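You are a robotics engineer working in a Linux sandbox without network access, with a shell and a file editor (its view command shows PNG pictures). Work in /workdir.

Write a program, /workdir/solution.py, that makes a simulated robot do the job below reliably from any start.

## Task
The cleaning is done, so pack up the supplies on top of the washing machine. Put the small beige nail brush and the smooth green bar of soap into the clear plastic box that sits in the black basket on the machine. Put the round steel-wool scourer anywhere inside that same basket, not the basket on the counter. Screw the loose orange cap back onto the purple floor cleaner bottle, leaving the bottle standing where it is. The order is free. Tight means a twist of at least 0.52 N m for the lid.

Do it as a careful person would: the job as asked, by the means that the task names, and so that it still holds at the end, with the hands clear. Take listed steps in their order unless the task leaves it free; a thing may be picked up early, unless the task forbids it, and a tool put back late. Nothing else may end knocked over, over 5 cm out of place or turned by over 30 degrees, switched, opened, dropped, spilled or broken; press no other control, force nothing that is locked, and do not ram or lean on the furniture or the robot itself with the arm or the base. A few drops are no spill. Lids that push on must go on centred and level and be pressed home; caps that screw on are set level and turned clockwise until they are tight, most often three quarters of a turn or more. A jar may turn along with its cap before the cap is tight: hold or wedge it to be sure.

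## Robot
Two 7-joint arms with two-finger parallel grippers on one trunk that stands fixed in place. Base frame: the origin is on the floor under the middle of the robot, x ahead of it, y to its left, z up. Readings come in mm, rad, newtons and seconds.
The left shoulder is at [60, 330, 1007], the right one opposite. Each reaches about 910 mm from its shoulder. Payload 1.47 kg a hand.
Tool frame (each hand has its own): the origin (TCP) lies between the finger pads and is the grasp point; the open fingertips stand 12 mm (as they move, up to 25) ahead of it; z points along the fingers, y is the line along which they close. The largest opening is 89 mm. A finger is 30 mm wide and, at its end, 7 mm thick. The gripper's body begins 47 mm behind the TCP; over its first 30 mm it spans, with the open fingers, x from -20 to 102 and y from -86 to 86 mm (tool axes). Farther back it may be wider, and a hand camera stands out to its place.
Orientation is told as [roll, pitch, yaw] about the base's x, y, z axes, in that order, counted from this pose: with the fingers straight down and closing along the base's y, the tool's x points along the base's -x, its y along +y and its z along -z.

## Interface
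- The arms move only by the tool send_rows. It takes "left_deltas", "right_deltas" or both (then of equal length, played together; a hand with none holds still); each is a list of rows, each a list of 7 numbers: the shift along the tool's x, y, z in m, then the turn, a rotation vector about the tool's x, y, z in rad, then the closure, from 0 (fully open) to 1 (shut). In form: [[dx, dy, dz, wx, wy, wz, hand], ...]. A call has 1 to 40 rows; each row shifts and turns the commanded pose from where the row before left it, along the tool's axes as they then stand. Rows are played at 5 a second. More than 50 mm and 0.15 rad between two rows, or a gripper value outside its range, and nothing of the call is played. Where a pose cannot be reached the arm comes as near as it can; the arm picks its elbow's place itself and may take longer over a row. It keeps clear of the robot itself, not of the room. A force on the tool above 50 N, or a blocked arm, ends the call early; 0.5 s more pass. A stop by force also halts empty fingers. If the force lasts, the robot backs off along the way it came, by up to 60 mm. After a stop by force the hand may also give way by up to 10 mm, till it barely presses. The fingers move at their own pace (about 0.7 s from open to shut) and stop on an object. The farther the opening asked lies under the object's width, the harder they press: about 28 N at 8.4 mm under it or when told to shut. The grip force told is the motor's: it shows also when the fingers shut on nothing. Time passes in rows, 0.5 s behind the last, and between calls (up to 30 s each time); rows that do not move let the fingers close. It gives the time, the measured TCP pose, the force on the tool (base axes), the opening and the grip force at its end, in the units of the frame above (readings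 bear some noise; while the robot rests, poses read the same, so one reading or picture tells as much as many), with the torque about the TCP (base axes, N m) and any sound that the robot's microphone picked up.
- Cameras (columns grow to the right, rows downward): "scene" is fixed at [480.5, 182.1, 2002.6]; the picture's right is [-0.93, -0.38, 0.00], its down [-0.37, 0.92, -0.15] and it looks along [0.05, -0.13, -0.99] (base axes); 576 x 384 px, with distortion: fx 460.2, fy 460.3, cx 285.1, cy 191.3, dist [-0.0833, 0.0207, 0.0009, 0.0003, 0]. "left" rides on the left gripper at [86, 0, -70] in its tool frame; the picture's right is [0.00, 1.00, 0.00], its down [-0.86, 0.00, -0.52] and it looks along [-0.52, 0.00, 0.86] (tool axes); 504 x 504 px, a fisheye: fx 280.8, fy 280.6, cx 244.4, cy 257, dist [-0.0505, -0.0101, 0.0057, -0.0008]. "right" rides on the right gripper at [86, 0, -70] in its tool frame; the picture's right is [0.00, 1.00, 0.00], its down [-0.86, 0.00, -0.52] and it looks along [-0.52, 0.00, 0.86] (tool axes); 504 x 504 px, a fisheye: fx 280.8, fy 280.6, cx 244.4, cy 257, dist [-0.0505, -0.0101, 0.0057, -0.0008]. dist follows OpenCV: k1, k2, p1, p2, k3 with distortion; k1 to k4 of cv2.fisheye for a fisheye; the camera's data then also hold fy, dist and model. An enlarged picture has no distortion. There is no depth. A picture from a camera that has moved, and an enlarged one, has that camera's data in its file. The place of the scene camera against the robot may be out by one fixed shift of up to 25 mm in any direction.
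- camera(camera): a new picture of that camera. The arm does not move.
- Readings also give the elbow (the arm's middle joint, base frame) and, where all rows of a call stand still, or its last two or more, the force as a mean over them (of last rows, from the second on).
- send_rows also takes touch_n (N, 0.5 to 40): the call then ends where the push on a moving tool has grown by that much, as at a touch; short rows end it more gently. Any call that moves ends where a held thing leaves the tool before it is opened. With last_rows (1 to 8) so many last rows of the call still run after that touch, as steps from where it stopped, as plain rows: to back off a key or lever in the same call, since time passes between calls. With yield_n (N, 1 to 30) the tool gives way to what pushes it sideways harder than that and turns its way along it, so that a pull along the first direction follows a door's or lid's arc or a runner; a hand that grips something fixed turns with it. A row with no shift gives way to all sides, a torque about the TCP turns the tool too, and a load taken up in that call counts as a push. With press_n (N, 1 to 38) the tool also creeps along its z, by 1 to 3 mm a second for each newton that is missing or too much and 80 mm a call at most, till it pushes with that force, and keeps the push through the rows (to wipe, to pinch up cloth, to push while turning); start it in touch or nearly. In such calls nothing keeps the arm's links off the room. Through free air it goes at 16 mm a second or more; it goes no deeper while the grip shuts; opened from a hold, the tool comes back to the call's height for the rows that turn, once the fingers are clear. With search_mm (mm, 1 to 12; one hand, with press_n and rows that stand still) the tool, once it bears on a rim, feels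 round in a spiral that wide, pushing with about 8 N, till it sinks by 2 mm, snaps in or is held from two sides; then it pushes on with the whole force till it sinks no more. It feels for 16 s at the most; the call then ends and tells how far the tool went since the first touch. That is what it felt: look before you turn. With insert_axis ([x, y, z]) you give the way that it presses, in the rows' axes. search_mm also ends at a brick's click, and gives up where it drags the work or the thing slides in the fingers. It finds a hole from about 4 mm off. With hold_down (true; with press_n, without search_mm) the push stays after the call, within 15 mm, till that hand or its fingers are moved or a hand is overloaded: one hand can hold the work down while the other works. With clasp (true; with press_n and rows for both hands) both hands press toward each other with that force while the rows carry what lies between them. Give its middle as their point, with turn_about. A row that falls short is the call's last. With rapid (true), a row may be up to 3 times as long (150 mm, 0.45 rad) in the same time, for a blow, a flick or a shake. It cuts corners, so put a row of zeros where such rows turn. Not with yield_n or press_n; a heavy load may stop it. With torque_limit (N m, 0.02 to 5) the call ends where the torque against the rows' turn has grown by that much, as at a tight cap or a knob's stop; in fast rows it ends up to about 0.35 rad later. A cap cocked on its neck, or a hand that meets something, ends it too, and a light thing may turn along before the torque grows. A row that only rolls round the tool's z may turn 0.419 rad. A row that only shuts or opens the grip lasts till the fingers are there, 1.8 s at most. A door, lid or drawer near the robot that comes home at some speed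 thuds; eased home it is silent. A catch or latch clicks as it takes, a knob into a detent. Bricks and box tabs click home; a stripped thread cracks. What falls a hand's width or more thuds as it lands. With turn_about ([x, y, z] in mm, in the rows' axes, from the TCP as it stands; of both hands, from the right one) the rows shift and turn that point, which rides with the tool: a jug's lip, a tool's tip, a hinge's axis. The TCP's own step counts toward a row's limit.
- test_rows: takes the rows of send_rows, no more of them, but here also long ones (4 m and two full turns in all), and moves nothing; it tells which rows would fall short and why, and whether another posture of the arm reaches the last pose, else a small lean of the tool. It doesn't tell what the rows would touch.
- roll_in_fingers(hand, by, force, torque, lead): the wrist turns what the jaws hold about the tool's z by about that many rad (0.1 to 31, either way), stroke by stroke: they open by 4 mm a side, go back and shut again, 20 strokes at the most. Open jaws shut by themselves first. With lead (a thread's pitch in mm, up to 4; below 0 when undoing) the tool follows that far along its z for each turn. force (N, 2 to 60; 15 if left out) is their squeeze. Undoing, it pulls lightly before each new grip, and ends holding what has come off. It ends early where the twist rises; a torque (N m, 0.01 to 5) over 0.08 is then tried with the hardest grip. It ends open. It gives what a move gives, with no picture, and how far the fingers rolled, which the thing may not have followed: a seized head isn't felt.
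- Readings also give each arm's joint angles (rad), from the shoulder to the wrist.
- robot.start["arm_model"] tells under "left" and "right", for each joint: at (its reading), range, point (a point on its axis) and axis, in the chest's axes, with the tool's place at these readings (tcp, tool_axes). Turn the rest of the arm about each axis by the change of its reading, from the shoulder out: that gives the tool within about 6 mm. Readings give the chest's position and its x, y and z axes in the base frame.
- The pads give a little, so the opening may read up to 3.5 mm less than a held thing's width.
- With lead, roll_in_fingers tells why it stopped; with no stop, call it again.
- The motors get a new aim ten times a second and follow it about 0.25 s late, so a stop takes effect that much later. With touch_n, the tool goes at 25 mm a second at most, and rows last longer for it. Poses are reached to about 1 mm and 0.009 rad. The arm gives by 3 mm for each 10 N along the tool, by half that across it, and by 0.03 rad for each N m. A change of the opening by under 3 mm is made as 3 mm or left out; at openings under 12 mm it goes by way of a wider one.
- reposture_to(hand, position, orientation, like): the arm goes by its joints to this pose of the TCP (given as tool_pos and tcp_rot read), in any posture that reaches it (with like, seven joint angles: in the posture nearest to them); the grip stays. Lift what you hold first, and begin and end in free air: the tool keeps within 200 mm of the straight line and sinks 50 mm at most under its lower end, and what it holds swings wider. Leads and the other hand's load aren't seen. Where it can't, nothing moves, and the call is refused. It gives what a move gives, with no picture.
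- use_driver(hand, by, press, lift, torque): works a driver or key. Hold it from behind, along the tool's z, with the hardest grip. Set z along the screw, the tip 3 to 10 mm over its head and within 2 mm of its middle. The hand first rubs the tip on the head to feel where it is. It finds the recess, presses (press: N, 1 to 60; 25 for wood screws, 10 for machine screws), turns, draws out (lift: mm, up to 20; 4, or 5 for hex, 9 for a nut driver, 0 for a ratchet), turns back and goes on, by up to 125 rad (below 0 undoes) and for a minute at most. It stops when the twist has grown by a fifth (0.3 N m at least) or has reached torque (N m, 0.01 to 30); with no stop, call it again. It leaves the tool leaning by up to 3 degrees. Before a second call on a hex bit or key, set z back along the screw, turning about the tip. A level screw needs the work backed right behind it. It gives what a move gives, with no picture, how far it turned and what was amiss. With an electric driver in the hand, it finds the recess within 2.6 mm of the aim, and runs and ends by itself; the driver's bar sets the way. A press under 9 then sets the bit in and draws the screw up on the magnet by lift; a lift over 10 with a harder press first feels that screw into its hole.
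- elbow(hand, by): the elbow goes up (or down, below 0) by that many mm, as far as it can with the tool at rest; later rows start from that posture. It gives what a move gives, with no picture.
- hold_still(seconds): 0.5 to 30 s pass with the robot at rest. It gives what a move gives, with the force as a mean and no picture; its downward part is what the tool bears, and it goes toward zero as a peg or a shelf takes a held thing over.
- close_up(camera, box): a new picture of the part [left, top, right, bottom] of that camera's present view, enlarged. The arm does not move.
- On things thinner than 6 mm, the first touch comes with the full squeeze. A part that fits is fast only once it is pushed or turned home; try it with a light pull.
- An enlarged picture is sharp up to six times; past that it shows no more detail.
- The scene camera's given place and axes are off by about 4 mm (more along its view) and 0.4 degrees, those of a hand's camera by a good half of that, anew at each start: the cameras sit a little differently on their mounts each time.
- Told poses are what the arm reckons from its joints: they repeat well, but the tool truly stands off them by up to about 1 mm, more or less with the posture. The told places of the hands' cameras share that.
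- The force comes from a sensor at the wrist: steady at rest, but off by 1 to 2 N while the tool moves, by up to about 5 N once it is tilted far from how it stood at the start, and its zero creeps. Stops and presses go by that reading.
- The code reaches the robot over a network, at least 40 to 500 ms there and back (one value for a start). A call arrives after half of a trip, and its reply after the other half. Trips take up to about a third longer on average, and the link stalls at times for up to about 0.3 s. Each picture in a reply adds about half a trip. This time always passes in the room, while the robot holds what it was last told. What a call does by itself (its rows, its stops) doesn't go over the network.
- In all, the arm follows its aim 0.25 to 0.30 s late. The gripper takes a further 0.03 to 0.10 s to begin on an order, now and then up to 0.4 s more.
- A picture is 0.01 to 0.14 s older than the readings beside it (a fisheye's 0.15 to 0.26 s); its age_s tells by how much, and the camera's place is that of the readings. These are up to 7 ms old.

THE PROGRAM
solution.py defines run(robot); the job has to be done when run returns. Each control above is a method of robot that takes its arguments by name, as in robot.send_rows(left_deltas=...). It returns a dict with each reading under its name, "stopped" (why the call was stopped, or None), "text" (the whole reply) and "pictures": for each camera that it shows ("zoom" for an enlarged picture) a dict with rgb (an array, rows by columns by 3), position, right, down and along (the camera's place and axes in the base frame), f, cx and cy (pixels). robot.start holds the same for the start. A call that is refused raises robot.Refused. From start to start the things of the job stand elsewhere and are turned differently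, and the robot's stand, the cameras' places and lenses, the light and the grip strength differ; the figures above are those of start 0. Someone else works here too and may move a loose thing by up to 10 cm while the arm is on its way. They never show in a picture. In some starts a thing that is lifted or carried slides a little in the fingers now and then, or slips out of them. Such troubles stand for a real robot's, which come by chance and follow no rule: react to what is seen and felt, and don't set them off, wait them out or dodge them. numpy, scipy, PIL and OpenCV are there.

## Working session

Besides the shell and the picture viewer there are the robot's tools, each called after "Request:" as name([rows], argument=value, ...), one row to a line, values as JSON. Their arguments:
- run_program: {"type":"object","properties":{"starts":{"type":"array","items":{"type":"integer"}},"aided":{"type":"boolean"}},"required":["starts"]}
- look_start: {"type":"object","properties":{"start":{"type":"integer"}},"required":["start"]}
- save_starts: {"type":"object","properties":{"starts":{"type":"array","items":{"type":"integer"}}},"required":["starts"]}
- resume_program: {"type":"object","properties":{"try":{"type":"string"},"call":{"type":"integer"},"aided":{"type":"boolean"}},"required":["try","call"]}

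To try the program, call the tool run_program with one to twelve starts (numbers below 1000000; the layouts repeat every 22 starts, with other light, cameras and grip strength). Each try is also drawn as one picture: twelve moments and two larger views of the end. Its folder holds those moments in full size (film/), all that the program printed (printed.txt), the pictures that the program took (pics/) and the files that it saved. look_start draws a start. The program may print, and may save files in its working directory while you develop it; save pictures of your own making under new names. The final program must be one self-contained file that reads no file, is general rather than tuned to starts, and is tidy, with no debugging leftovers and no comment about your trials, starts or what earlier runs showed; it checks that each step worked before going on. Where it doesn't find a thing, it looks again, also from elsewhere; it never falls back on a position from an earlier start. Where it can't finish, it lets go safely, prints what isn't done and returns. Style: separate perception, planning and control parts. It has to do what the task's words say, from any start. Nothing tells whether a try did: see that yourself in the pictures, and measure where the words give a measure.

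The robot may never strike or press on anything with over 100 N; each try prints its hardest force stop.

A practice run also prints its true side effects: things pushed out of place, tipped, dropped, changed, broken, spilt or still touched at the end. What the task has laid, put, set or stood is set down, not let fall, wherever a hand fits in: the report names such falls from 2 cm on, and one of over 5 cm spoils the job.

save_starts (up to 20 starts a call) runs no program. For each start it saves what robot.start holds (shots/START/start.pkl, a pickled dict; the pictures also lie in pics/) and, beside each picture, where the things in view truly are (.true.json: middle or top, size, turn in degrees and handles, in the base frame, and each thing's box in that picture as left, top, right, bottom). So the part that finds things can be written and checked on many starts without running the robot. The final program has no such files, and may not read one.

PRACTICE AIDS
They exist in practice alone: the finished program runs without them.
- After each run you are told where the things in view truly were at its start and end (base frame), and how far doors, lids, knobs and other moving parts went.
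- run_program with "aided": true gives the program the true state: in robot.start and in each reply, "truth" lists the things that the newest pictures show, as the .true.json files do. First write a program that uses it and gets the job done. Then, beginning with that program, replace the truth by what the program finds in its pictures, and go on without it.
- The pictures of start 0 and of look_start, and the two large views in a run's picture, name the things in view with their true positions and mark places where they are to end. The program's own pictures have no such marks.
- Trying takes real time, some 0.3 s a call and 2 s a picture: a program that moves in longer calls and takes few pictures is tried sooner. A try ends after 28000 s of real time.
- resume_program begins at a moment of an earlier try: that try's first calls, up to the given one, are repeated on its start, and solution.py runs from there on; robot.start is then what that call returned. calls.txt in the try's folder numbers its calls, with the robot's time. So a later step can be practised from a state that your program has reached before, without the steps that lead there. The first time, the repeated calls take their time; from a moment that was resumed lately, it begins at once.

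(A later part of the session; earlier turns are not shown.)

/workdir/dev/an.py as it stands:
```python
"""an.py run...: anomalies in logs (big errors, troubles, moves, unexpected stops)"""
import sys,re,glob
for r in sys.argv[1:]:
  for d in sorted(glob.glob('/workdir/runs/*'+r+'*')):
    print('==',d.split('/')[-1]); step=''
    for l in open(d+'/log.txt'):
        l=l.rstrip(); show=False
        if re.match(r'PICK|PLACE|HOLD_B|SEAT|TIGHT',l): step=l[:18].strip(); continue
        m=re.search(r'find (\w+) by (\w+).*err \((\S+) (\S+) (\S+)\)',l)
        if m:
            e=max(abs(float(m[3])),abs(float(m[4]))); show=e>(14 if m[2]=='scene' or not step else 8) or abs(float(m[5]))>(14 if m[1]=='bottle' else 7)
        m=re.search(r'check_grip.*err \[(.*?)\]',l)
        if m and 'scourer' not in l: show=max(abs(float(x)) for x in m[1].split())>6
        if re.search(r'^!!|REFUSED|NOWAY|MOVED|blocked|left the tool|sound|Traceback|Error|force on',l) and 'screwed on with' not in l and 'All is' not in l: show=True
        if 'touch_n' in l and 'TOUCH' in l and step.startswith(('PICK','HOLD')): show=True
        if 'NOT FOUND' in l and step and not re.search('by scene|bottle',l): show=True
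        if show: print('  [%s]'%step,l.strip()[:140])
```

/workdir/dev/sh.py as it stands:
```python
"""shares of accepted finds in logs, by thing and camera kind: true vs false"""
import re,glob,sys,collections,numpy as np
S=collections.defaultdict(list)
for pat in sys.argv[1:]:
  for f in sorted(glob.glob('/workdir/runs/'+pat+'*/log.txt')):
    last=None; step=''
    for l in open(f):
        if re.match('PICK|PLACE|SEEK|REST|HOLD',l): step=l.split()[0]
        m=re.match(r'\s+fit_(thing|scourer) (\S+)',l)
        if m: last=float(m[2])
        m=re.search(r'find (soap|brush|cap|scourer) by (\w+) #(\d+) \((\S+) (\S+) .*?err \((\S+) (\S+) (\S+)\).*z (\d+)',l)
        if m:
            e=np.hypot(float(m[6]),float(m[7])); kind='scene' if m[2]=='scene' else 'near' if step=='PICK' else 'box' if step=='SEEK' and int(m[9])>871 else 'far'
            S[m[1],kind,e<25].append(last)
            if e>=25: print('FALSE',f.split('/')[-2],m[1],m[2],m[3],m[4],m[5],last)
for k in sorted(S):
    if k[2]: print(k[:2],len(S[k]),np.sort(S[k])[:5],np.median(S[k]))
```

Request:
run_program(starts=[112,115,116,119,120,122,123,124,125,126,127,129], aided=true)

```text
start 112: the program ran to its end; ended at 320 s after 202 calls; force stops 0; side effects: none; picture: runs/021_start112/film.png
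truly, at the start (base frame, mm): nail brush middle [740.0, -210.0, 867.0], turned 90.0 degrees; clear box top [756.0, 128.0, 858.0], turned -38.0 degrees; bar of soap middle [489.0, -211.0, 868.0], turned 92.0 degrees; steel scourer middle [460.0, -33.0, 867.0], turned 0.0 degrees; spare basket middle [740.0, 110.0, 923.0], turned -38.0 degrees; cleaner bottle middle [452.0, 157.0, 974.0], turned -95.0 degrees; checked cloth middle [543.0, -659.0, 933.0], its own corners [[548.0, -564.0, 861.0], [535.0, -758.0, 858.0], [561.0, -757.0, 894.0], [568.0, -554.0, 896.0]], 15% lying open; lid middle [450.0, 60.0, 862.0], turned 0.0 degrees; cleaning basket middle [665.0, -670.0, 923.0], turned -90.0 degrees; spare checked cloth middle [657.0, 21.0, 933.0], its own corners [[572.0, 82.0, 861.0], [731.0, -41.0, 859.0], [747.0, -24.0, 894.0], [591.0, 106.0, 895.0]], 17% lying open
truly, at the end (base frame, mm): nail brush middle [781.0, 106.0, 875.0], turned -127.0 degrees; bar of soap middle [725.0, 150.0, 873.0], turned -129.0 degrees; steel scourer middle [736.0, 142.0, 903.0], turned -130.0 degrees; spare basket middle [740.0, 110.0, 923.0], turned -38.0 degrees; cleaner bottle middle [451.0, 157.0, 974.0], turned -95.0 degrees; lid middle [451.0, 157.0, 1090.0], turned 84.0 degrees; first louvre pane middle [225.0, 588.0, 1424.0], turned to 0.0 degrees (shut 0.0, open 55.0); laundry soap block middle [372.0, 631.0, 1382.0], turned 3.0 degrees; second louvre pane middle [225.0, 588.0, 1492.0], turned to 0.0 degrees (shut 0.0, open 55.0); louvre lever middle [216.0, 587.0, 1559.0], turned to 0.0 degrees (shut 0.0, open 55.0)
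truly, parts that move: washer power button slides from 0 (shut) to 2 (open) mm: -0 at the start, -0 to -0 on the way, -0 at the end; washer start button slides from 0 (shut) to 2 (open) mm: -0 at the start, -0 to -0 on the way, -0 at the end; washing machine lid turns from 0 (shut) to 98 (open) degrees: -0 at the start, -0 to -0 on the way, -0 at the end; first louvre pane turns from 0 (shut) to 55 (open) degrees: 0 at the start, 0 to 0 on the way, 0 at the end; second louvre pane turns from 0 (shut) to 55 (open) degrees: 0 at the start, 0 to 0 on the way, 0 at the end; louvre lever turns from 0 (shut) to 55 (open) degrees: 0 at the start, 0 to 0 on the way, 0 at the end; glass spray trigger turns from 0 (shut) to 20 (open) degrees: -0 at the start, -0 to -0 on the way, -0 at the end
Trouble: the cap has slipped out of the fingers
The cap is screwed on with 0.79 N m.
Trouble: stopped in row 8 (left hand): the held thing left the tool; the commanded pose is now the measured one
All is packed, and the cap is tight.
calls 202 time 319.6

start 115: the program ran to its end; ended at 312 s after 207 calls; force stops 0; side effects: none; picture: runs/021_start115/film.png
truly, at the start (base frame, mm): nail brush middle [790.0, -210.0, 867.0], turned 90.0 degrees; clear box top [764.0, 133.0, 858.0], turned 97.0 degrees; bar of soap middle [539.0, -211.0, 868.0], turned 92.0 degrees; steel scourer middle [496.0, -23.0, 867.0], turned 70.0 degrees; spare basket middle [788.0, 134.0, 923.0], turned 96.0 degrees; cleaner bottle middle [505.0, 158.0, 974.0], turned 82.0 degrees
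truly, at the end (base frame, mm): nail brush middle [764.0, 165.0, 875.0], turned 144.0 degrees; bar of soap middle [773.0, 90.0, 873.0], turned 158.0 degrees; steel scourer middle [766.0, 106.0, 905.0], turned -135.0 degrees; spare basket middle [788.0, 134.0, 923.0], turned 97.0 degrees; cleaner bottle middle [505.0, 158.0, 974.0], turned 82.0 degrees; first louvre pane middle [275.0, 588.0, 1424.0], turned to 0.0 degrees (shut 0.0, open 55.0); lid middle [505.0, 158.0, 1090.0], turned 115.0 degrees; laundry soap block middle [422.0, 631.0, 1382.0], turned 3.0 degrees; second louvre pane middle [275.0, 588.0, 1492.0], turned to 0.0 degrees (shut 0.0, open 55.0)
truly, parts that move: washer power button slides from 0 (shut) to 2 (open) mm: -0 at the start, -0 to -0 on the way, -0 at the end; washer start button slides from 0 (shut) to 2 (open) mm: -0 at the start, -0 to -0 on the way, -0 at the end; washing machine lid turns from 0 (shut) to 98 (open) degrees: -0 at the start, -0 to -0 on the way, -0 at the end; first louvre pane turns from 0 (shut) to 55 (open) degrees: 0 at the start, 0 to 0 on the way, 0 at the end; second louvre pane turns from 0 (shut) to 55 (open) degrees: 0 at the start, 0 to 0 on the way, 0 at the end
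The cap is screwed on with 0.75 N m.
All is packed, and the cap is tight.
calls 207 time 312.1

start 116: the program ran to its end; ended at 308 s after 199 calls; force stops 0; side effects: none; picture: runs/021_start116/film.png
truly, at the start (base frame, mm): nail brush middle [740.0, -210.0, 867.0], turned 90.0 degrees; clear box top [761.0, 117.0, 858.0], turned 177.0 degrees; bar of soap middle [489.0, -211.0, 868.0], turned 92.0 degrees; steel scourer middle [451.0, -44.0, 867.0], turned -179.0 degrees; spare basket middle [764.0, 141.0, 923.0], turned 177.0 degrees; cleaner bottle middle [448.0, 151.0, 974.0], turned -71.0 degrees; lid middle [450.0, 60.0, 862.0], turned 0.0 degrees
truly, at the end (base frame, mm): nail brush middle [724.0, 124.0, 875.0], turned 42.0 degrees; clear box top [756.0, 119.0, 858.0], turned 177.0 degrees; bar of soap middle [804.0, 118.0, 873.0], turned -121.0 degrees; steel scourer middle [785.0, 118.0, 905.0], turned 43.0 degrees; spare basket middle [764.0, 141.0, 923.0], turned 177.0 degrees; cleaner bottle middle [448.0, 151.0, 974.0], turned -75.0 degrees; lid middle [448.0, 151.0, 1090.0], turned -141.0 degrees; first louvre pane middle [225.0, 588.0, 1424.0], turned to 0.0 degrees (shut 0.0, open 55.0); second louvre pane middle [225.0, 588.0, 1492.0], turned to 0.0 degrees (shut 0.0, open 55.0)
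truly, parts that move: washer power button slides from 0 (shut) to 2 (open) mm: -0 at the start, -0 to -0 on the way, -0 at the end; washer start button slides from 0 (shut) to 2 (open) mm: -0 at the start, -0 to -0 on the way, -0 at the end; washing machine lid turns from 0 (shut) to 98 (open) degrees: -0 at the start, -0 to -0 on the way, -0 at the end; first louvre pane turns from 0 (shut) to 55 (open) degrees: 0 at the start, 0 to 0 on the way, 0 at the end; second louvre pane turns from 0 (shut) to 55 (open) degrees: 0 at the start, 0 to 0 on the way, 0 at the end; louvre lever turns from 0 (shut) to 55 (open) degrees: 0 at the start, 0 to 0 on the way, 0 at the end; fourth louvre pane turns from 0 (shut) to 55 (open) degrees: 0 at the start, 0 to 0 on the way, 0 at the end
The cap is screwed on with 0.76 N m.
Trouble: stopped in row 6 (right hand): the held thing left the tool; the commanded pose is now the measured one
All is packed, and the cap is tight.
calls 199 time 308.4

start 119: the program ran to its end; ended at 305 s after 201 calls; force stops 0; side effects: none; picture: runs/021_start119/film.png
truly, at the start (base frame, mm): nail brush middle [790.0, -210.0, 867.0], turned 90.0 degrees; clear box top [807.0, 105.0, 858.0], turned -145.0 degrees; bar of soap middle [539.0, -212.0, 867.0], turned 92.0 degrees; steel scourer middle [501.0, -39.0, 867.0], turned -106.0 degrees; spare basket middle [795.0, 126.0, 923.0], turned -145.0 degrees; cleaner bottle middle [494.0, 190.0, 975.0], turned 0.0 degrees; washer power button middle [488.0, -102.0, 850.0], slid to -0.0 (shut 0.0, open 2.0); washer start button middle [507.0, -137.0, 850.0], slid to -0.0 (shut 0.0, open 2.0); lid middle [500.0, 60.0, 862.0], turned 0.0 degrees
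truly, at the end (base frame, mm): nail brush middle [833.0, 123.0, 875.0], turned 139.0 degrees; bar of soap middle [776.0, 84.0, 873.0], turned 127.0 degrees; steel scourer middle [791.0, 95.0, 903.0], turned 152.0 degrees; spare basket middle [795.0, 126.0, 923.0], turned -145.0 degrees; cleaner bottle middle [494.0, 190.0, 974.0], turned -3.0 degrees; lid middle [494.0, 190.0, 1090.0], turned 155.0 degrees; first louvre pane middle [275.0, 588.0, 1424.0], turned to 0.0 degrees (shut 0.0, open 55.0); laundry soap block middle [422.0, 631.0, 1382.0], turned 3.0 degrees; second louvre pane middle [275.0, 588.0, 1492.0], turned to 0.0 degrees (shut 0.0, open 55.0)
truly, parts that move: washer power button slides from 0 (shut) to 2 (open) mm: -0 at the start, -0 to -0 on the way, -0 at the end; washer start button slides from 0 (shut) to 2 (open) mm: -0 at the start, -0 to -0 on the way, -0 at the end; washing machine lid turns from 0 (shut) to 98 (open) degrees: -0 at the start, -0 to -0 on the way, -0 at the end; washer water valve turns from 0 (shut) to 90 (open) degrees: -0 at the start, -0 to -0 on the way, -0 at the end; first louvre pane turns from 0 (shut) to 55 (open) degrees: 0 at the start, 0 to 0 on the way, 0 at the end; second louvre pane turns from 0 (shut) to 55 (open) degrees: 0 at the start, 0 to 0 on the way, 0 at the end
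Trouble: stopped in row 7 (left hand): the held thing left the tool; the commanded pose is now the measured one
The cap is screwed on with 0.75 N m.
All is packed, and the cap is tight.
calls 200 time 305.3

start 120: the program ran to its end; ended at 267 s after 166 calls; force stops 0; side effects: none; picture: runs/021_start120/film.png
truly, at the start (base frame, mm): nail brush middle [690.0, -160.0, 867.0], turned 90.0 degrees; clear box top [680.0, 279.0, 858.0], turned 102.0 degrees; bar of soap middle [439.0, -161.0, 867.0], turned 92.0 degrees; steel scourer middle [400.0, -29.0, 869.0], turned 154.0 degrees; spare basket middle [704.0, 282.0, 923.0], turned 102.0 degrees; cleaner bottle middle [394.0, 241.0, 975.0], turned 0.0 degrees; lid middle [400.0, 110.0, 862.0], turned 0.0 degrees
truly, at the end (base frame, mm): nail brush middle [678.0, 319.0, 875.0], turned -124.0 degrees; clear box top [680.0, 279.0, 858.0], turned 102.0 degrees; bar of soap middle [690.0, 240.0, 873.0], turned -167.0 degrees; steel scourer middle [687.0, 254.0, 904.0], turned 60.0 degrees; spare basket middle [704.0, 282.0, 923.0], turned 102.0 degrees; cleaner bottle middle [396.0, 239.0, 974.0], turned 3.0 degrees; lid middle [396.0, 239.0, 1090.0], turned 65.0 degrees
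truly, parts that move: washer power button slides from 0 (shut) to 2 (open) mm: -0 at the start, -0 to -0 on the way, -0 at the end; washer start button slides from 0 (shut) to 2 (open) mm: -0 at the start, -0 to -0 on the way, -0 at the end; washing machine lid turns from 0 (shut) to 98 (open) degrees: -0 at the start, -0 to -0 on the way, -0 at the end
The cap is screwed on with 0.80 N m.
All is packed, and the cap is tight.
calls 162 time 266.7

start 122: the program ran to its end; ended at 285 s after 194 calls; force stops 0; side effects: none; picture: runs/021_start122/film.png
truly, at the start (base frame, mm): nail brush middle [740.0, -160.0, 867.0], turned 90.0 degrees; clear box top [759.0, 187.0, 858.0], turned 18.0 degrees; bar of soap middle [489.0, -161.0, 867.0], turned 92.0 degrees; steel scourer middle [452.0, 13.0, 867.0], turned 109.0 degrees; spare basket middle [765.0, 164.0, 923.0], turned 18.0 degrees; cleaner bottle middle [444.0, 209.0, 975.0], turned -3.0 degrees; checked cloth middle [543.0, -609.0, 933.0], its own corners [[548.0, -514.0, 861.0], [535.0, -708.0, 858.0], [561.0, -707.0, 894.0], [568.0, -504.0, 896.0]], 15% lying open; cleaning basket middle [665.0, -620.0, 923.0], turned -90.0 degrees; lid middle [450.0, 110.0, 862.0], turned 0.0 degrees; glass spray trigger middle [857.0, -686.0, 1075.0], turned to -0.0 degrees (shut 0.0, open 20.0); washer power button middle [438.0, -52.0, 850.0], slid to -0.0 (shut 0.0, open 2.0); sponge middle [580.0, -880.0, 866.0]
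truly, at the end (base frame, mm): nail brush middle [725.0, 175.0, 875.0], turned 152.0 degrees; clear box top [759.0, 187.0, 858.0], turned 18.0 degrees; bar of soap middle [799.0, 197.0, 873.0], turned 139.0 degrees; steel scourer middle [785.0, 195.0, 904.0], turned -81.0 degrees; spare basket middle [765.0, 164.0, 923.0], turned 18.0 degrees; cleaner bottle middle [446.0, 212.0, 974.0], turned 4.0 degrees; lid middle [446.0, 212.0, 1090.0], turned -75.0 degrees; first louvre pane middle [225.0, 638.0, 1424.0], turned to 0.0 degrees (shut 0.0, open 55.0); laundry soap block middle [372.0, 681.0, 1382.0], turned 3.0 degrees; second louvre pane middle [225.0, 638.0, 1492.0], turned to 0.0 degrees (shut 0.0, open 55.0); louvre lever middle [216.0, 637.0, 1559.0], turned to 0.0 degrees (shut 0.0, open 55.0)
truly, parts that move: glass spray trigger turns from 0 (shut) to 20 (open) degrees: -0 at the start, -0 to -0 on the way, -0 at the end; washer power button slides from 0 (shut) to 2 (open) mm: -0 at the start, -0 to -0 on the way, -0 at the end; washer start button slides from 0 (shut) to 2 (open) mm: -0 at the start, -0 to -0 on the way, -0 at the end; washing machine lid turns from 0 (shut) to 98 (open) degrees: -0 at the start, -0 to -0 on the way, -0 at the end; first louvre pane turns from 0 (shut) to 55 (open) degrees: 0 at the start, 0 to 0 on the way, 0 at the end; second louvre pane turns from 0 (shut) to 55 (open) degrees: 0 at the start, 0 to 0 on the way, 0 at the end; louvre lever turns from 0 (shut) to 55 (open) degrees: 0 at the start, 0 to 0 on the way, 0 at the end
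The cap is screwed on with 0.78 N m.
All is packed, and the cap is tight.
calls 194 time 285.0

start 123: the program ran to its end; ended at 263 s after 171 calls; force stops 0; side effects: none; picture: runs/021_start123/film.png
truly, at the start (base frame, mm): nail brush middle [690.0, -210.0, 867.0], turned 90.0 degrees; clear box top [739.0, 241.0, 858.0], turned 108.0 degrees; bar of soap middle [439.0, -211.0, 867.0], turned 92.0 degrees; steel scourer middle [410.0, -33.0, 867.0], turned 0.0 degrees; spare basket middle [762.0, 247.0, 923.0], turned 108.0 degrees; cleaner bottle middle [394.0, 190.0, 975.0], turned 0.0 degrees; washer power button middle [388.0, -102.0, 850.0], slid to -0.0 (shut 0.0, open 2.0); washer start button middle [407.0, -137.0, 850.0], slid to -0.0 (shut 0.0, open 2.0); lid middle [400.0, 60.0, 862.0], turned 0.0 degrees
truly, at the end (base frame, mm): nail brush middle [750.0, 205.0, 875.0], turned 153.0 degrees; bar of soap middle [733.0, 280.0, 873.0], turned -133.0 degrees; steel scourer middle [727.0, 265.0, 905.0], turned -134.0 degrees; spare basket middle [762.0, 247.0, 923.0], turned 108.0 degrees; cleaner bottle middle [395.0, 188.0, 974.0], turned 7.0 degrees; lid middle [395.0, 188.0, 1090.0], turned -170.0 degrees
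truly, parts that move: washer power button slides from 0 (shut) to 2 (open) mm: -0 at the start, -0 to -0 on the way, -0 at the end; washer start button slides from 0 (shut) to 2 (open) mm: -0 at the start, -0 to -0 on the way, -0 at the end; washing machine lid turns from 0 (shut) to 98 (open) degrees: -0 at the start, -0 to -0 on the way, -0 at the end; first louvre pane turns from 0 (shut) to 55 (open) degrees: 0 at the start, 0 to 0 on the way, 0 at the end
The cap is screwed on with 0.84 N m.
All is packed, and the cap is tight.
calls 171 time 262.9

start 124: the program ran to its end; ended at 253 s after 165 calls; force stops 0; side effects: none; picture: runs/021_start124/film.png
truly, at the start (base frame, mm): nail brush middle [690.0, -210.0, 867.0], turned 90.0 degrees; clear box top [615.0, 129.0, 858.0], turned 86.0 degrees; bar of soap middle [439.0, -212.0, 867.0], turned 92.0 degrees; steel scourer middle [401.0, -54.0, 867.0], turned -119.0 degrees; spare basket middle [639.0, 125.0, 923.0], turned 86.0 degrees; cleaner bottle middle [394.0, 190.0, 975.0], turned 0.0 degrees; washer power button middle [388.0, -102.0, 850.0], slid to -0.0 (shut 0.0, open 2.0); washer start button middle [407.0, -137.0, 850.0], slid to -0.0 (shut 0.0, open 2.0); lid middle [400.0, 60.0, 862.0], turned 0.0 degrees; clear plastic box middle [615.0, 129.0, 887.0], turned 86.0 degrees
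truly, at the end (base frame, mm): nail brush middle [620.0, 163.0, 875.0], turned -139.0 degrees; bar of soap middle [613.0, 93.0, 873.0], turned -3.0 degrees; steel scourer middle [618.0, 107.0, 907.0], turned -32.0 degrees; spare basket middle [639.0, 125.0, 923.0], turned 86.0 degrees; cleaner bottle middle [395.0, 188.0, 974.0], turned 4.0 degrees; lid middle [395.0, 188.0, 1090.0], turned -154.0 degrees
truly, parts that move: washer power button slides from 0 (shut) to 2 (open) mm: -0 at the start, -0 to -0 on the way, -0 at the end; washer start button slides from 0 (shut) to 2 (open) mm: -0 at the start, -0 to -0 on the way, -0 at the end; washing machine lid turns from 0 (shut) to 98 (open) degrees: -0 at the start, -0 to -0 on the way, -0 at the end; first louvre pane turns from 0 (shut) to 55 (open) degrees: 0 at the start, 0 to 0 on the way, 0 at the end; washer water valve turns from 0 (shut) to 90 (open) degrees: -0 at the start, -0 to -0 on the way, -0 at the end
The cap is screwed on with 0.79 N m.
Trouble: the left arm finds no way
All is packed, and the cap is tight.
calls 165 time 252.4

start 125: the program ran to its end; ended at 285 s after 173 calls; force stops 0; side effects: none; picture: runs/021_start125/film.png
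truly, at the start (base frame, mm): nail brush middle [690.0, -210.0, 867.0], turned 90.0 degrees; clear box top [695.0, 133.0, 858.0], turned 63.0 degrees; bar of soap middle [439.0, -211.0, 868.0], turned 92.0 degrees; steel scourer middle [412.0, -87.0, 869.0], turned 8.0 degrees; spare basket middle [716.0, 121.0, 923.0], turned 63.0 degrees; cleaner bottle middle [411.0, 195.0, 974.0], turned -79.0 degrees; washer power button middle [388.0, -102.0, 850.0], slid to -0.0 (shut 0.0, open 2.0); washer start button middle [407.0, -137.0, 850.0], slid to -0.0 (shut 0.0, open 2.0); lid middle [400.0, 60.0, 862.0], turned 0.0 degrees
truly, at the end (base frame, mm): nail brush middle [684.0, 100.0, 875.0], turned -163.0 degrees; bar of soap middle [719.0, 169.0, 873.0], turned -177.0 degrees; steel scourer middle [708.0, 155.0, 905.0], turned -158.0 degrees; spare basket middle [716.0, 121.0, 923.0], turned 63.0 degrees; cleaner bottle middle [410.0, 195.0, 974.0], turned -80.0 degrees; lid middle [410.0, 195.0, 1090.0], turned -158.0 degrees
truly, parts that move: washer power button slides from 0 (shut) to 2 (open) mm: -0 at the start, -0 to -0 on the way, -0 at the end; washer start button slides from 0 (shut) to 2 (open) mm: -0 at the start, -0 to -0 on the way, -0 at the end; washing machine lid turns from 0 (shut) to 98 (open) degrees: -0 at the start, -0 to -0 on the way, -0 at the end; first louvre pane turns from 0 (shut) to 55 (open) degrees: 0 at the start, 0 to 0 on the way, 0 at the end; second louvre pane turns from 0 (shut) to 55 (open) degrees: 0 at the start, 0 to 0 on the way, 0 at the end; louvre lever turns from 0 (shut) to 55 (open) degrees: 0 at the start, 0 to 0 on the way, 0 at the end
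The cap is screwed on with 0.87 N m.
All is packed, and the cap is tight.
calls 173 time 284.7

start 126: the program ran to its end; ended at 326 s after 215 calls; force stops 0; side effects: none; picture: runs/021_start126/film.png
truly, at the start (base frame, mm): nail brush middle [740.0, -210.0, 867.0], turned 90.0 degrees; clear box top [760.0, 127.0, 858.0], turned -47.0 degrees; bar of soap middle [489.0, -212.0, 867.0], turned 92.0 degrees; steel scourer middle [450.0, -72.0, 869.0], turned -81.0 degrees; spare basket middle [741.0, 112.0, 923.0], turned -47.0 degrees; cleaner bottle middle [444.0, 190.0, 975.0], turned 0.0 degrees; lid middle [450.0, 60.0, 862.0], turned 0.0 degrees; checked cloth middle [543.0, -659.0, 933.0], its own corners [[548.0, -564.0, 861.0], [535.0, -758.0, 858.0], [561.0, -757.0, 894.0], [568.0, -554.0, 896.0]], 15% lying open
truly, at the end (base frame, mm): nail brush middle [783.0, 102.0, 875.0], turned -138.0 degrees; bar of soap middle [736.0, 152.0, 873.0], turned -137.0 degrees; steel scourer middle [749.0, 139.0, 902.0], turned 120.0 degrees; spare basket middle [741.0, 112.0, 923.0], turned -47.0 degrees; cleaner bottle middle [444.0, 189.0, 974.0], turned 3.0 degrees; lid middle [444.0, 189.0, 1090.0], turned 162.0 degrees; old coir scourer middle [125.0, 534.0, 1364.0]; first louvre pane middle [225.0, 588.0, 1424.0], turned to 0.0 degrees (shut 0.0, open 55.0); second louvre pane middle [225.0, 588.0, 1492.0], turned to 0.0 degrees (shut 0.0, open 55.0)
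truly, parts that move: washer power button slides from 0 (shut) to 2 (open) mm: -0 at the start, -0 to -0 on the way, -0 at the end; washer start button slides from 0 (shut) to 2 (open) mm: -0 at the start, -0 to -0 on the way, -0 at the end; washing machine lid turns from 0 (shut) to 98 (open) degrees: -0 at the start, -0 to -0 on the way, -0 at the end; first louvre pane turns from 0 (shut) to 55 (open) degrees: 0 at the start, 0 to 0 on the way, 0 at the end; glass spray trigger turns from 0 (shut) to 20 (open) degrees: -0 at the start, -0 to -0 on the way, -0 at the end; washer water valve turns from 0 (shut) to 90 (open) degrees: -0 at the start, -0 to -0 on the way, -0 at the end; second louvre pane turns from 0 (shut) to 55 (open) degrees: 0 at the start, 0 to 0 on the way, 0 at the end
The cap is screwed on with 0.75 N m.
All is packed, and the cap is tight.
calls 213 time 325.9

start 127: the program ran to its end; ended at 291 s after 197 calls; force stops 0; side effects: none; picture: runs/021_start127/film.png
truly, at the start (base frame, mm): nail brush middle [740.0, -210.0, 867.0], turned 90.0 degrees; clear box top [759.0, 124.0, 858.0], turned -26.0 degrees; bar of soap middle [489.0, -211.0, 868.0], turned 92.0 degrees; steel scourer middle [452.0, -70.0, 869.0], turned 171.0 degrees; spare basket middle [746.0, 103.0, 923.0], turned -26.0 degrees; cleaner bottle middle [451.0, 159.0, 974.0], turned 120.0 degrees; lid middle [450.0, 60.0, 862.0], turned 0.0 degrees
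truly, at the end (base frame, mm): nail brush middle [730.0, 140.0, 875.0], turned -129.0 degrees; clear box top [757.0, 125.0, 858.0], turned -26.0 degrees; bar of soap middle [799.0, 104.0, 873.0], turned -144.0 degrees; steel scourer middle [784.0, 114.0, 903.0], turned -171.0 degrees; spare basket middle [746.0, 103.0, 923.0], turned -26.0 degrees; cleaner bottle middle [452.0, 161.0, 974.0], turned 106.0 degrees; lid middle [452.0, 161.0, 1090.0], turned 0.0 degrees; first louvre pane middle [225.0, 588.0, 1424.0], turned to 0.0 degrees (shut 0.0, open 55.0)
truly, parts that move: washer power button slides from 0 (shut) to 2 (open) mm: -0 at the start, -0 to -0 on the way, -0 at the end; washer start button slides from 0 (shut) to 2 (open) mm: -0 at the start, -0 to -0 on the way, -0 at the end; washing machine lid turns from 0 (shut) to 98 (open) degrees: -0 at the start, -0 to -0 on the way, -0 at the end; first louvre pane turns from 0 (shut) to 55 (open) degrees: 0 at the start, 0 to 0 on the way, 0 at the end; second louvre pane turns from 0 (shut) to 55 (open) degrees: 0 at the start, 0 to 0 on the way, 0 at the end
Trouble: the bottle turns in the fingers that hold it
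The cap is screwed on with 0.75 N m.
All is packed, and the cap is tight.
calls 197 time 291.4

start 129: the program ran to its end; ended at 312 s after 184 calls; force stops 0; side effects: none; picture: runs/021_start129/film.png
truly, at the start (base frame, mm): nail brush middle [740.0, -210.0, 867.0], turned 90.0 degrees; clear box top [773.0, 97.0, 858.0], turned -10.0 degrees; bar of soap middle [489.0, -212.0, 867.0], turned 92.0 degrees; steel scourer middle [456.0, -50.0, 867.0], turned -140.0 degrees; spare basket middle [767.0, 74.0, 923.0], turned -10.0 degrees; cleaner bottle middle [444.0, 190.0, 975.0], turned 0.0 degrees; lid middle [450.0, 60.0, 862.0], turned 0.0 degrees
truly, at the end (base frame, mm): nail brush middle [736.0, 103.0, 875.0], turned 125.0 degrees; clear box top [771.0, 97.0, 858.0], turned -10.0 degrees; bar of soap middle [811.0, 87.0, 873.0], turned 112.0 degrees; steel scourer middle [799.0, 94.0, 905.0], turned 77.0 degrees; spare basket middle [767.0, 74.0, 923.0], turned -10.0 degrees; cleaner bottle middle [443.0, 187.0, 975.0], turned 3.0 degrees; lid middle [440.0, 187.0, 1090.0], turned 175.0 degrees; first louvre pane middle [225.0, 588.0, 1424.0], turned to 0.0 degrees (shut 0.0, open 55.0); laundry soap block middle [372.0, 631.0, 1382.0], turned 3.0 degrees; second louvre pane middle [225.0, 588.0, 1492.0], turned to 0.0 degrees (shut 0.0, open 55.0); louvre lever middle [216.0, 587.0, 1559.0], turned to 0.0 degrees (shut 0.0, open 55.0); fourth louvre pane middle [225.0, 588.0, 1626.0], turned to 0.0 degrees (shut 0.0, open 55.0)
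truly, parts that move: washer power button slides from 0 (shut) to 2 (open) mm: -0 at the start, -0 to -0 on the way, -0 at the end; washer start button slides from 0 (shut) to 2 (open) mm: -0 at the start, -0 to -0 on the way, -0 at the end; washing machine lid turns from 0 (shut) to 98 (open) degrees: -0 at the start, -0 to -0 on the way, -0 at the end; first louvre pane turns from 0 (shut) to 55 (open) degrees: 0 at the start, 0 to 0 on the way, 0 at the end; second louvre pane turns from 0 (shut) to 55 (open) degrees: 0 at the start, 0 to 0 on the way, 0 at the end; louvre lever turns from 0 (shut) to 55 (open) degrees: 0 at the start, 0 to 0 on the way, 0 at the end; fourth louvre pane turns from 0 (shut) to 55 (open) degrees: 0 at the start, 0 to 0 on the way, 0 at the end
The cap is screwed on with 0.78 N m.
All is packed, and the cap is tight.
calls 183 time 312.2
```

```bash
cd /workdir && mkdir -p keep && cat src/*.py > keep/v021.py; python3 dev/an.py 021_ | cut -c1-150 | grep -v "SEEK\|REFUSED"; grep -c REFUSED runs/021*/log.txt | awk -F: '{printf "%s ",$2}'; echo; grep -c search_mm runs/021*/log.txt | awk -F: '{printf "%s ",$2}'; echo;  python3 dev/sh.py 021 | grep FALSE; grep -h "repost" runs/021*/log.txt | sed 's/[][]/ /g' | awk '{for(i=1;i<=NF;i++) if($i=="w" && $(i+2)>5) print int($(i-1)/50)*50}' | sort -n | uniq -c | tr '\n' ' '
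```

```text
== 021_start112
  [PICK left cap 20] !! Trouble: the cap has slipped out of the fingers
  [PICK left soap -20] #119 t178 send_r l  [ 488.  -205.9  962.9] w 44.4 0.1 F [-0.1, -0.1, 0.0] 0.0 stopped in row 8 (left hand): the held thing left
  [PICK left soap -20] !! Trouble: stopped in row 8 (left hand): the held thing left the tool; the commanded pose is now the measured one
== 021_start115
== 021_start116
  [PICK right brush 0] #123 t182 send_r r  [ 736.  -209.6  942.1] w 24.1 0.0 F [-0.5, -0.1, -0.5] 0.0 stopped in row 6 (right hand): the held thing le
  [PICK right brush 0] !! Trouble: stopped in row 6 (right hand): the held thing left the tool; the commanded pose is now the measured one
== 021_start119
  [PICK left cap 10] #23 t25 send_r l  [498.9  57.1 952.3] w 26.6 0.0 F [-0.3, -0.2, 0.2] 0.0 stopped in row 7 (left hand): the held thing left the to
  [PICK left cap 10] !! Trouble: stopped in row 7 (left hand): the held thing left the tool; the commanded pose is now the measured one
== 021_start120
== 021_start122
  [HOLD_BOTTLE left] find bottle by left #32 (444 219 3) err (-0 10 6) tilt 2 z 975
  [HOLD_BOTTLE left] find bottle by left #35 (445 218 2) err (1 9 5) tilt 2 z 975
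== 021_start123
  [HOLD_BOTTLE left] find bottle by left #27 (391 199 3) err (-3 9 3) tilt 2 z 975
  [HOLD_BOTTLE left] find bottle by right #39 (405 189 178) err (11 -1 -2) tilt 2 z 975
  [PLACE left] check_grip soap change [-3.4 -0.   2.9] -11.4 shift 2.4 err [ 0.  -1.5  8. ] tilt 10
  [PLACE left] check_grip soap change [0. 0. 0.] 0.0 shift 2.6 err [ 0.3 -0.9  6.5] tilt 10
  [PLACE left] check_grip soap change [-1.3  0.   2.7] -1.4 shift 2.9 err [-1.  -0.9  9. ] tilt 10
  [PICK left brush -3] ** MOVED brush [ 690. -210.  867.] [ 683. -210.  867.] 90.0 90.0 0
  [PICK left scourer] ** MOVED scourer [410. -33. 867.] [395.  -6. 868.] 0.0 -2.0 0
== 021_start124
  [PICK left brush -2] NOWAY left 0
  [PICK left brush -2] !! Trouble: the left arm finds no way
== 021_start125
  [PICK left scourer] ** MOVED scourer [412. -87. 869.] [400. -29. 868.] 8.0 5.0 0
  [PICK left scourer] ** MOVED scourer [400. -29. 868.] [397. -14. 868.] 5.0 5.0 0
== 021_start126
  [HOLD_BOTTLE left] find bottle by right #71 (454 190 -1) err (10 -0 -1) tilt 2 z 975
  [PICK left scourer] ** MOVED scourer [450. -72. 869.] [450. -21. 868.] -81.0 -88.0 0
== 021_start127
  [TIGHTEN_CAP left] !! Trouble: the bottle turns in the fingers that hold it
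== 021_start129
0 0 0 1 4 0 0 0 0 2 0 1 
0 1 0 1 1 0 0 0 0 0 0 0 
      6 950       2 1000      54 1050       8 1100      26 1150      14 1200       4 1250       2 1300 
```

```bash
cd /workdir && wc -l src/*.py && cat build.sh && ls runs | tail -15
```

```text
    28 src/a_head.py
    47 src/b_things.py
   109 src/c_geometry.py
   166 src/d1_view.py
   246 src/d2_find.py
   164 src/d3_eyes.py
   148 src/e1_kinematics.py
   228 src/e2_world.py
   236 src/e3_carry.py
    97 src/e4_bottle.py
    97 src/f1_control.py
   273 src/f2_skills.py
   157 src/z_run.py
  1996 total
#!/bin/bash
# build.sh [dev file ...]: solution.py from src (plus dev additions)
cd /workdir; cat src/*.py "$@" > solution.py; python3 -m py_compile solution.py && wc -l solution.py
020_start119
020_start120
020_start121
021_start112
021_start115
021_start116
021_start119
021_start120
021_start122
021_start123
021_start124
021_start125
021_start126
021_start127
021_start129
```

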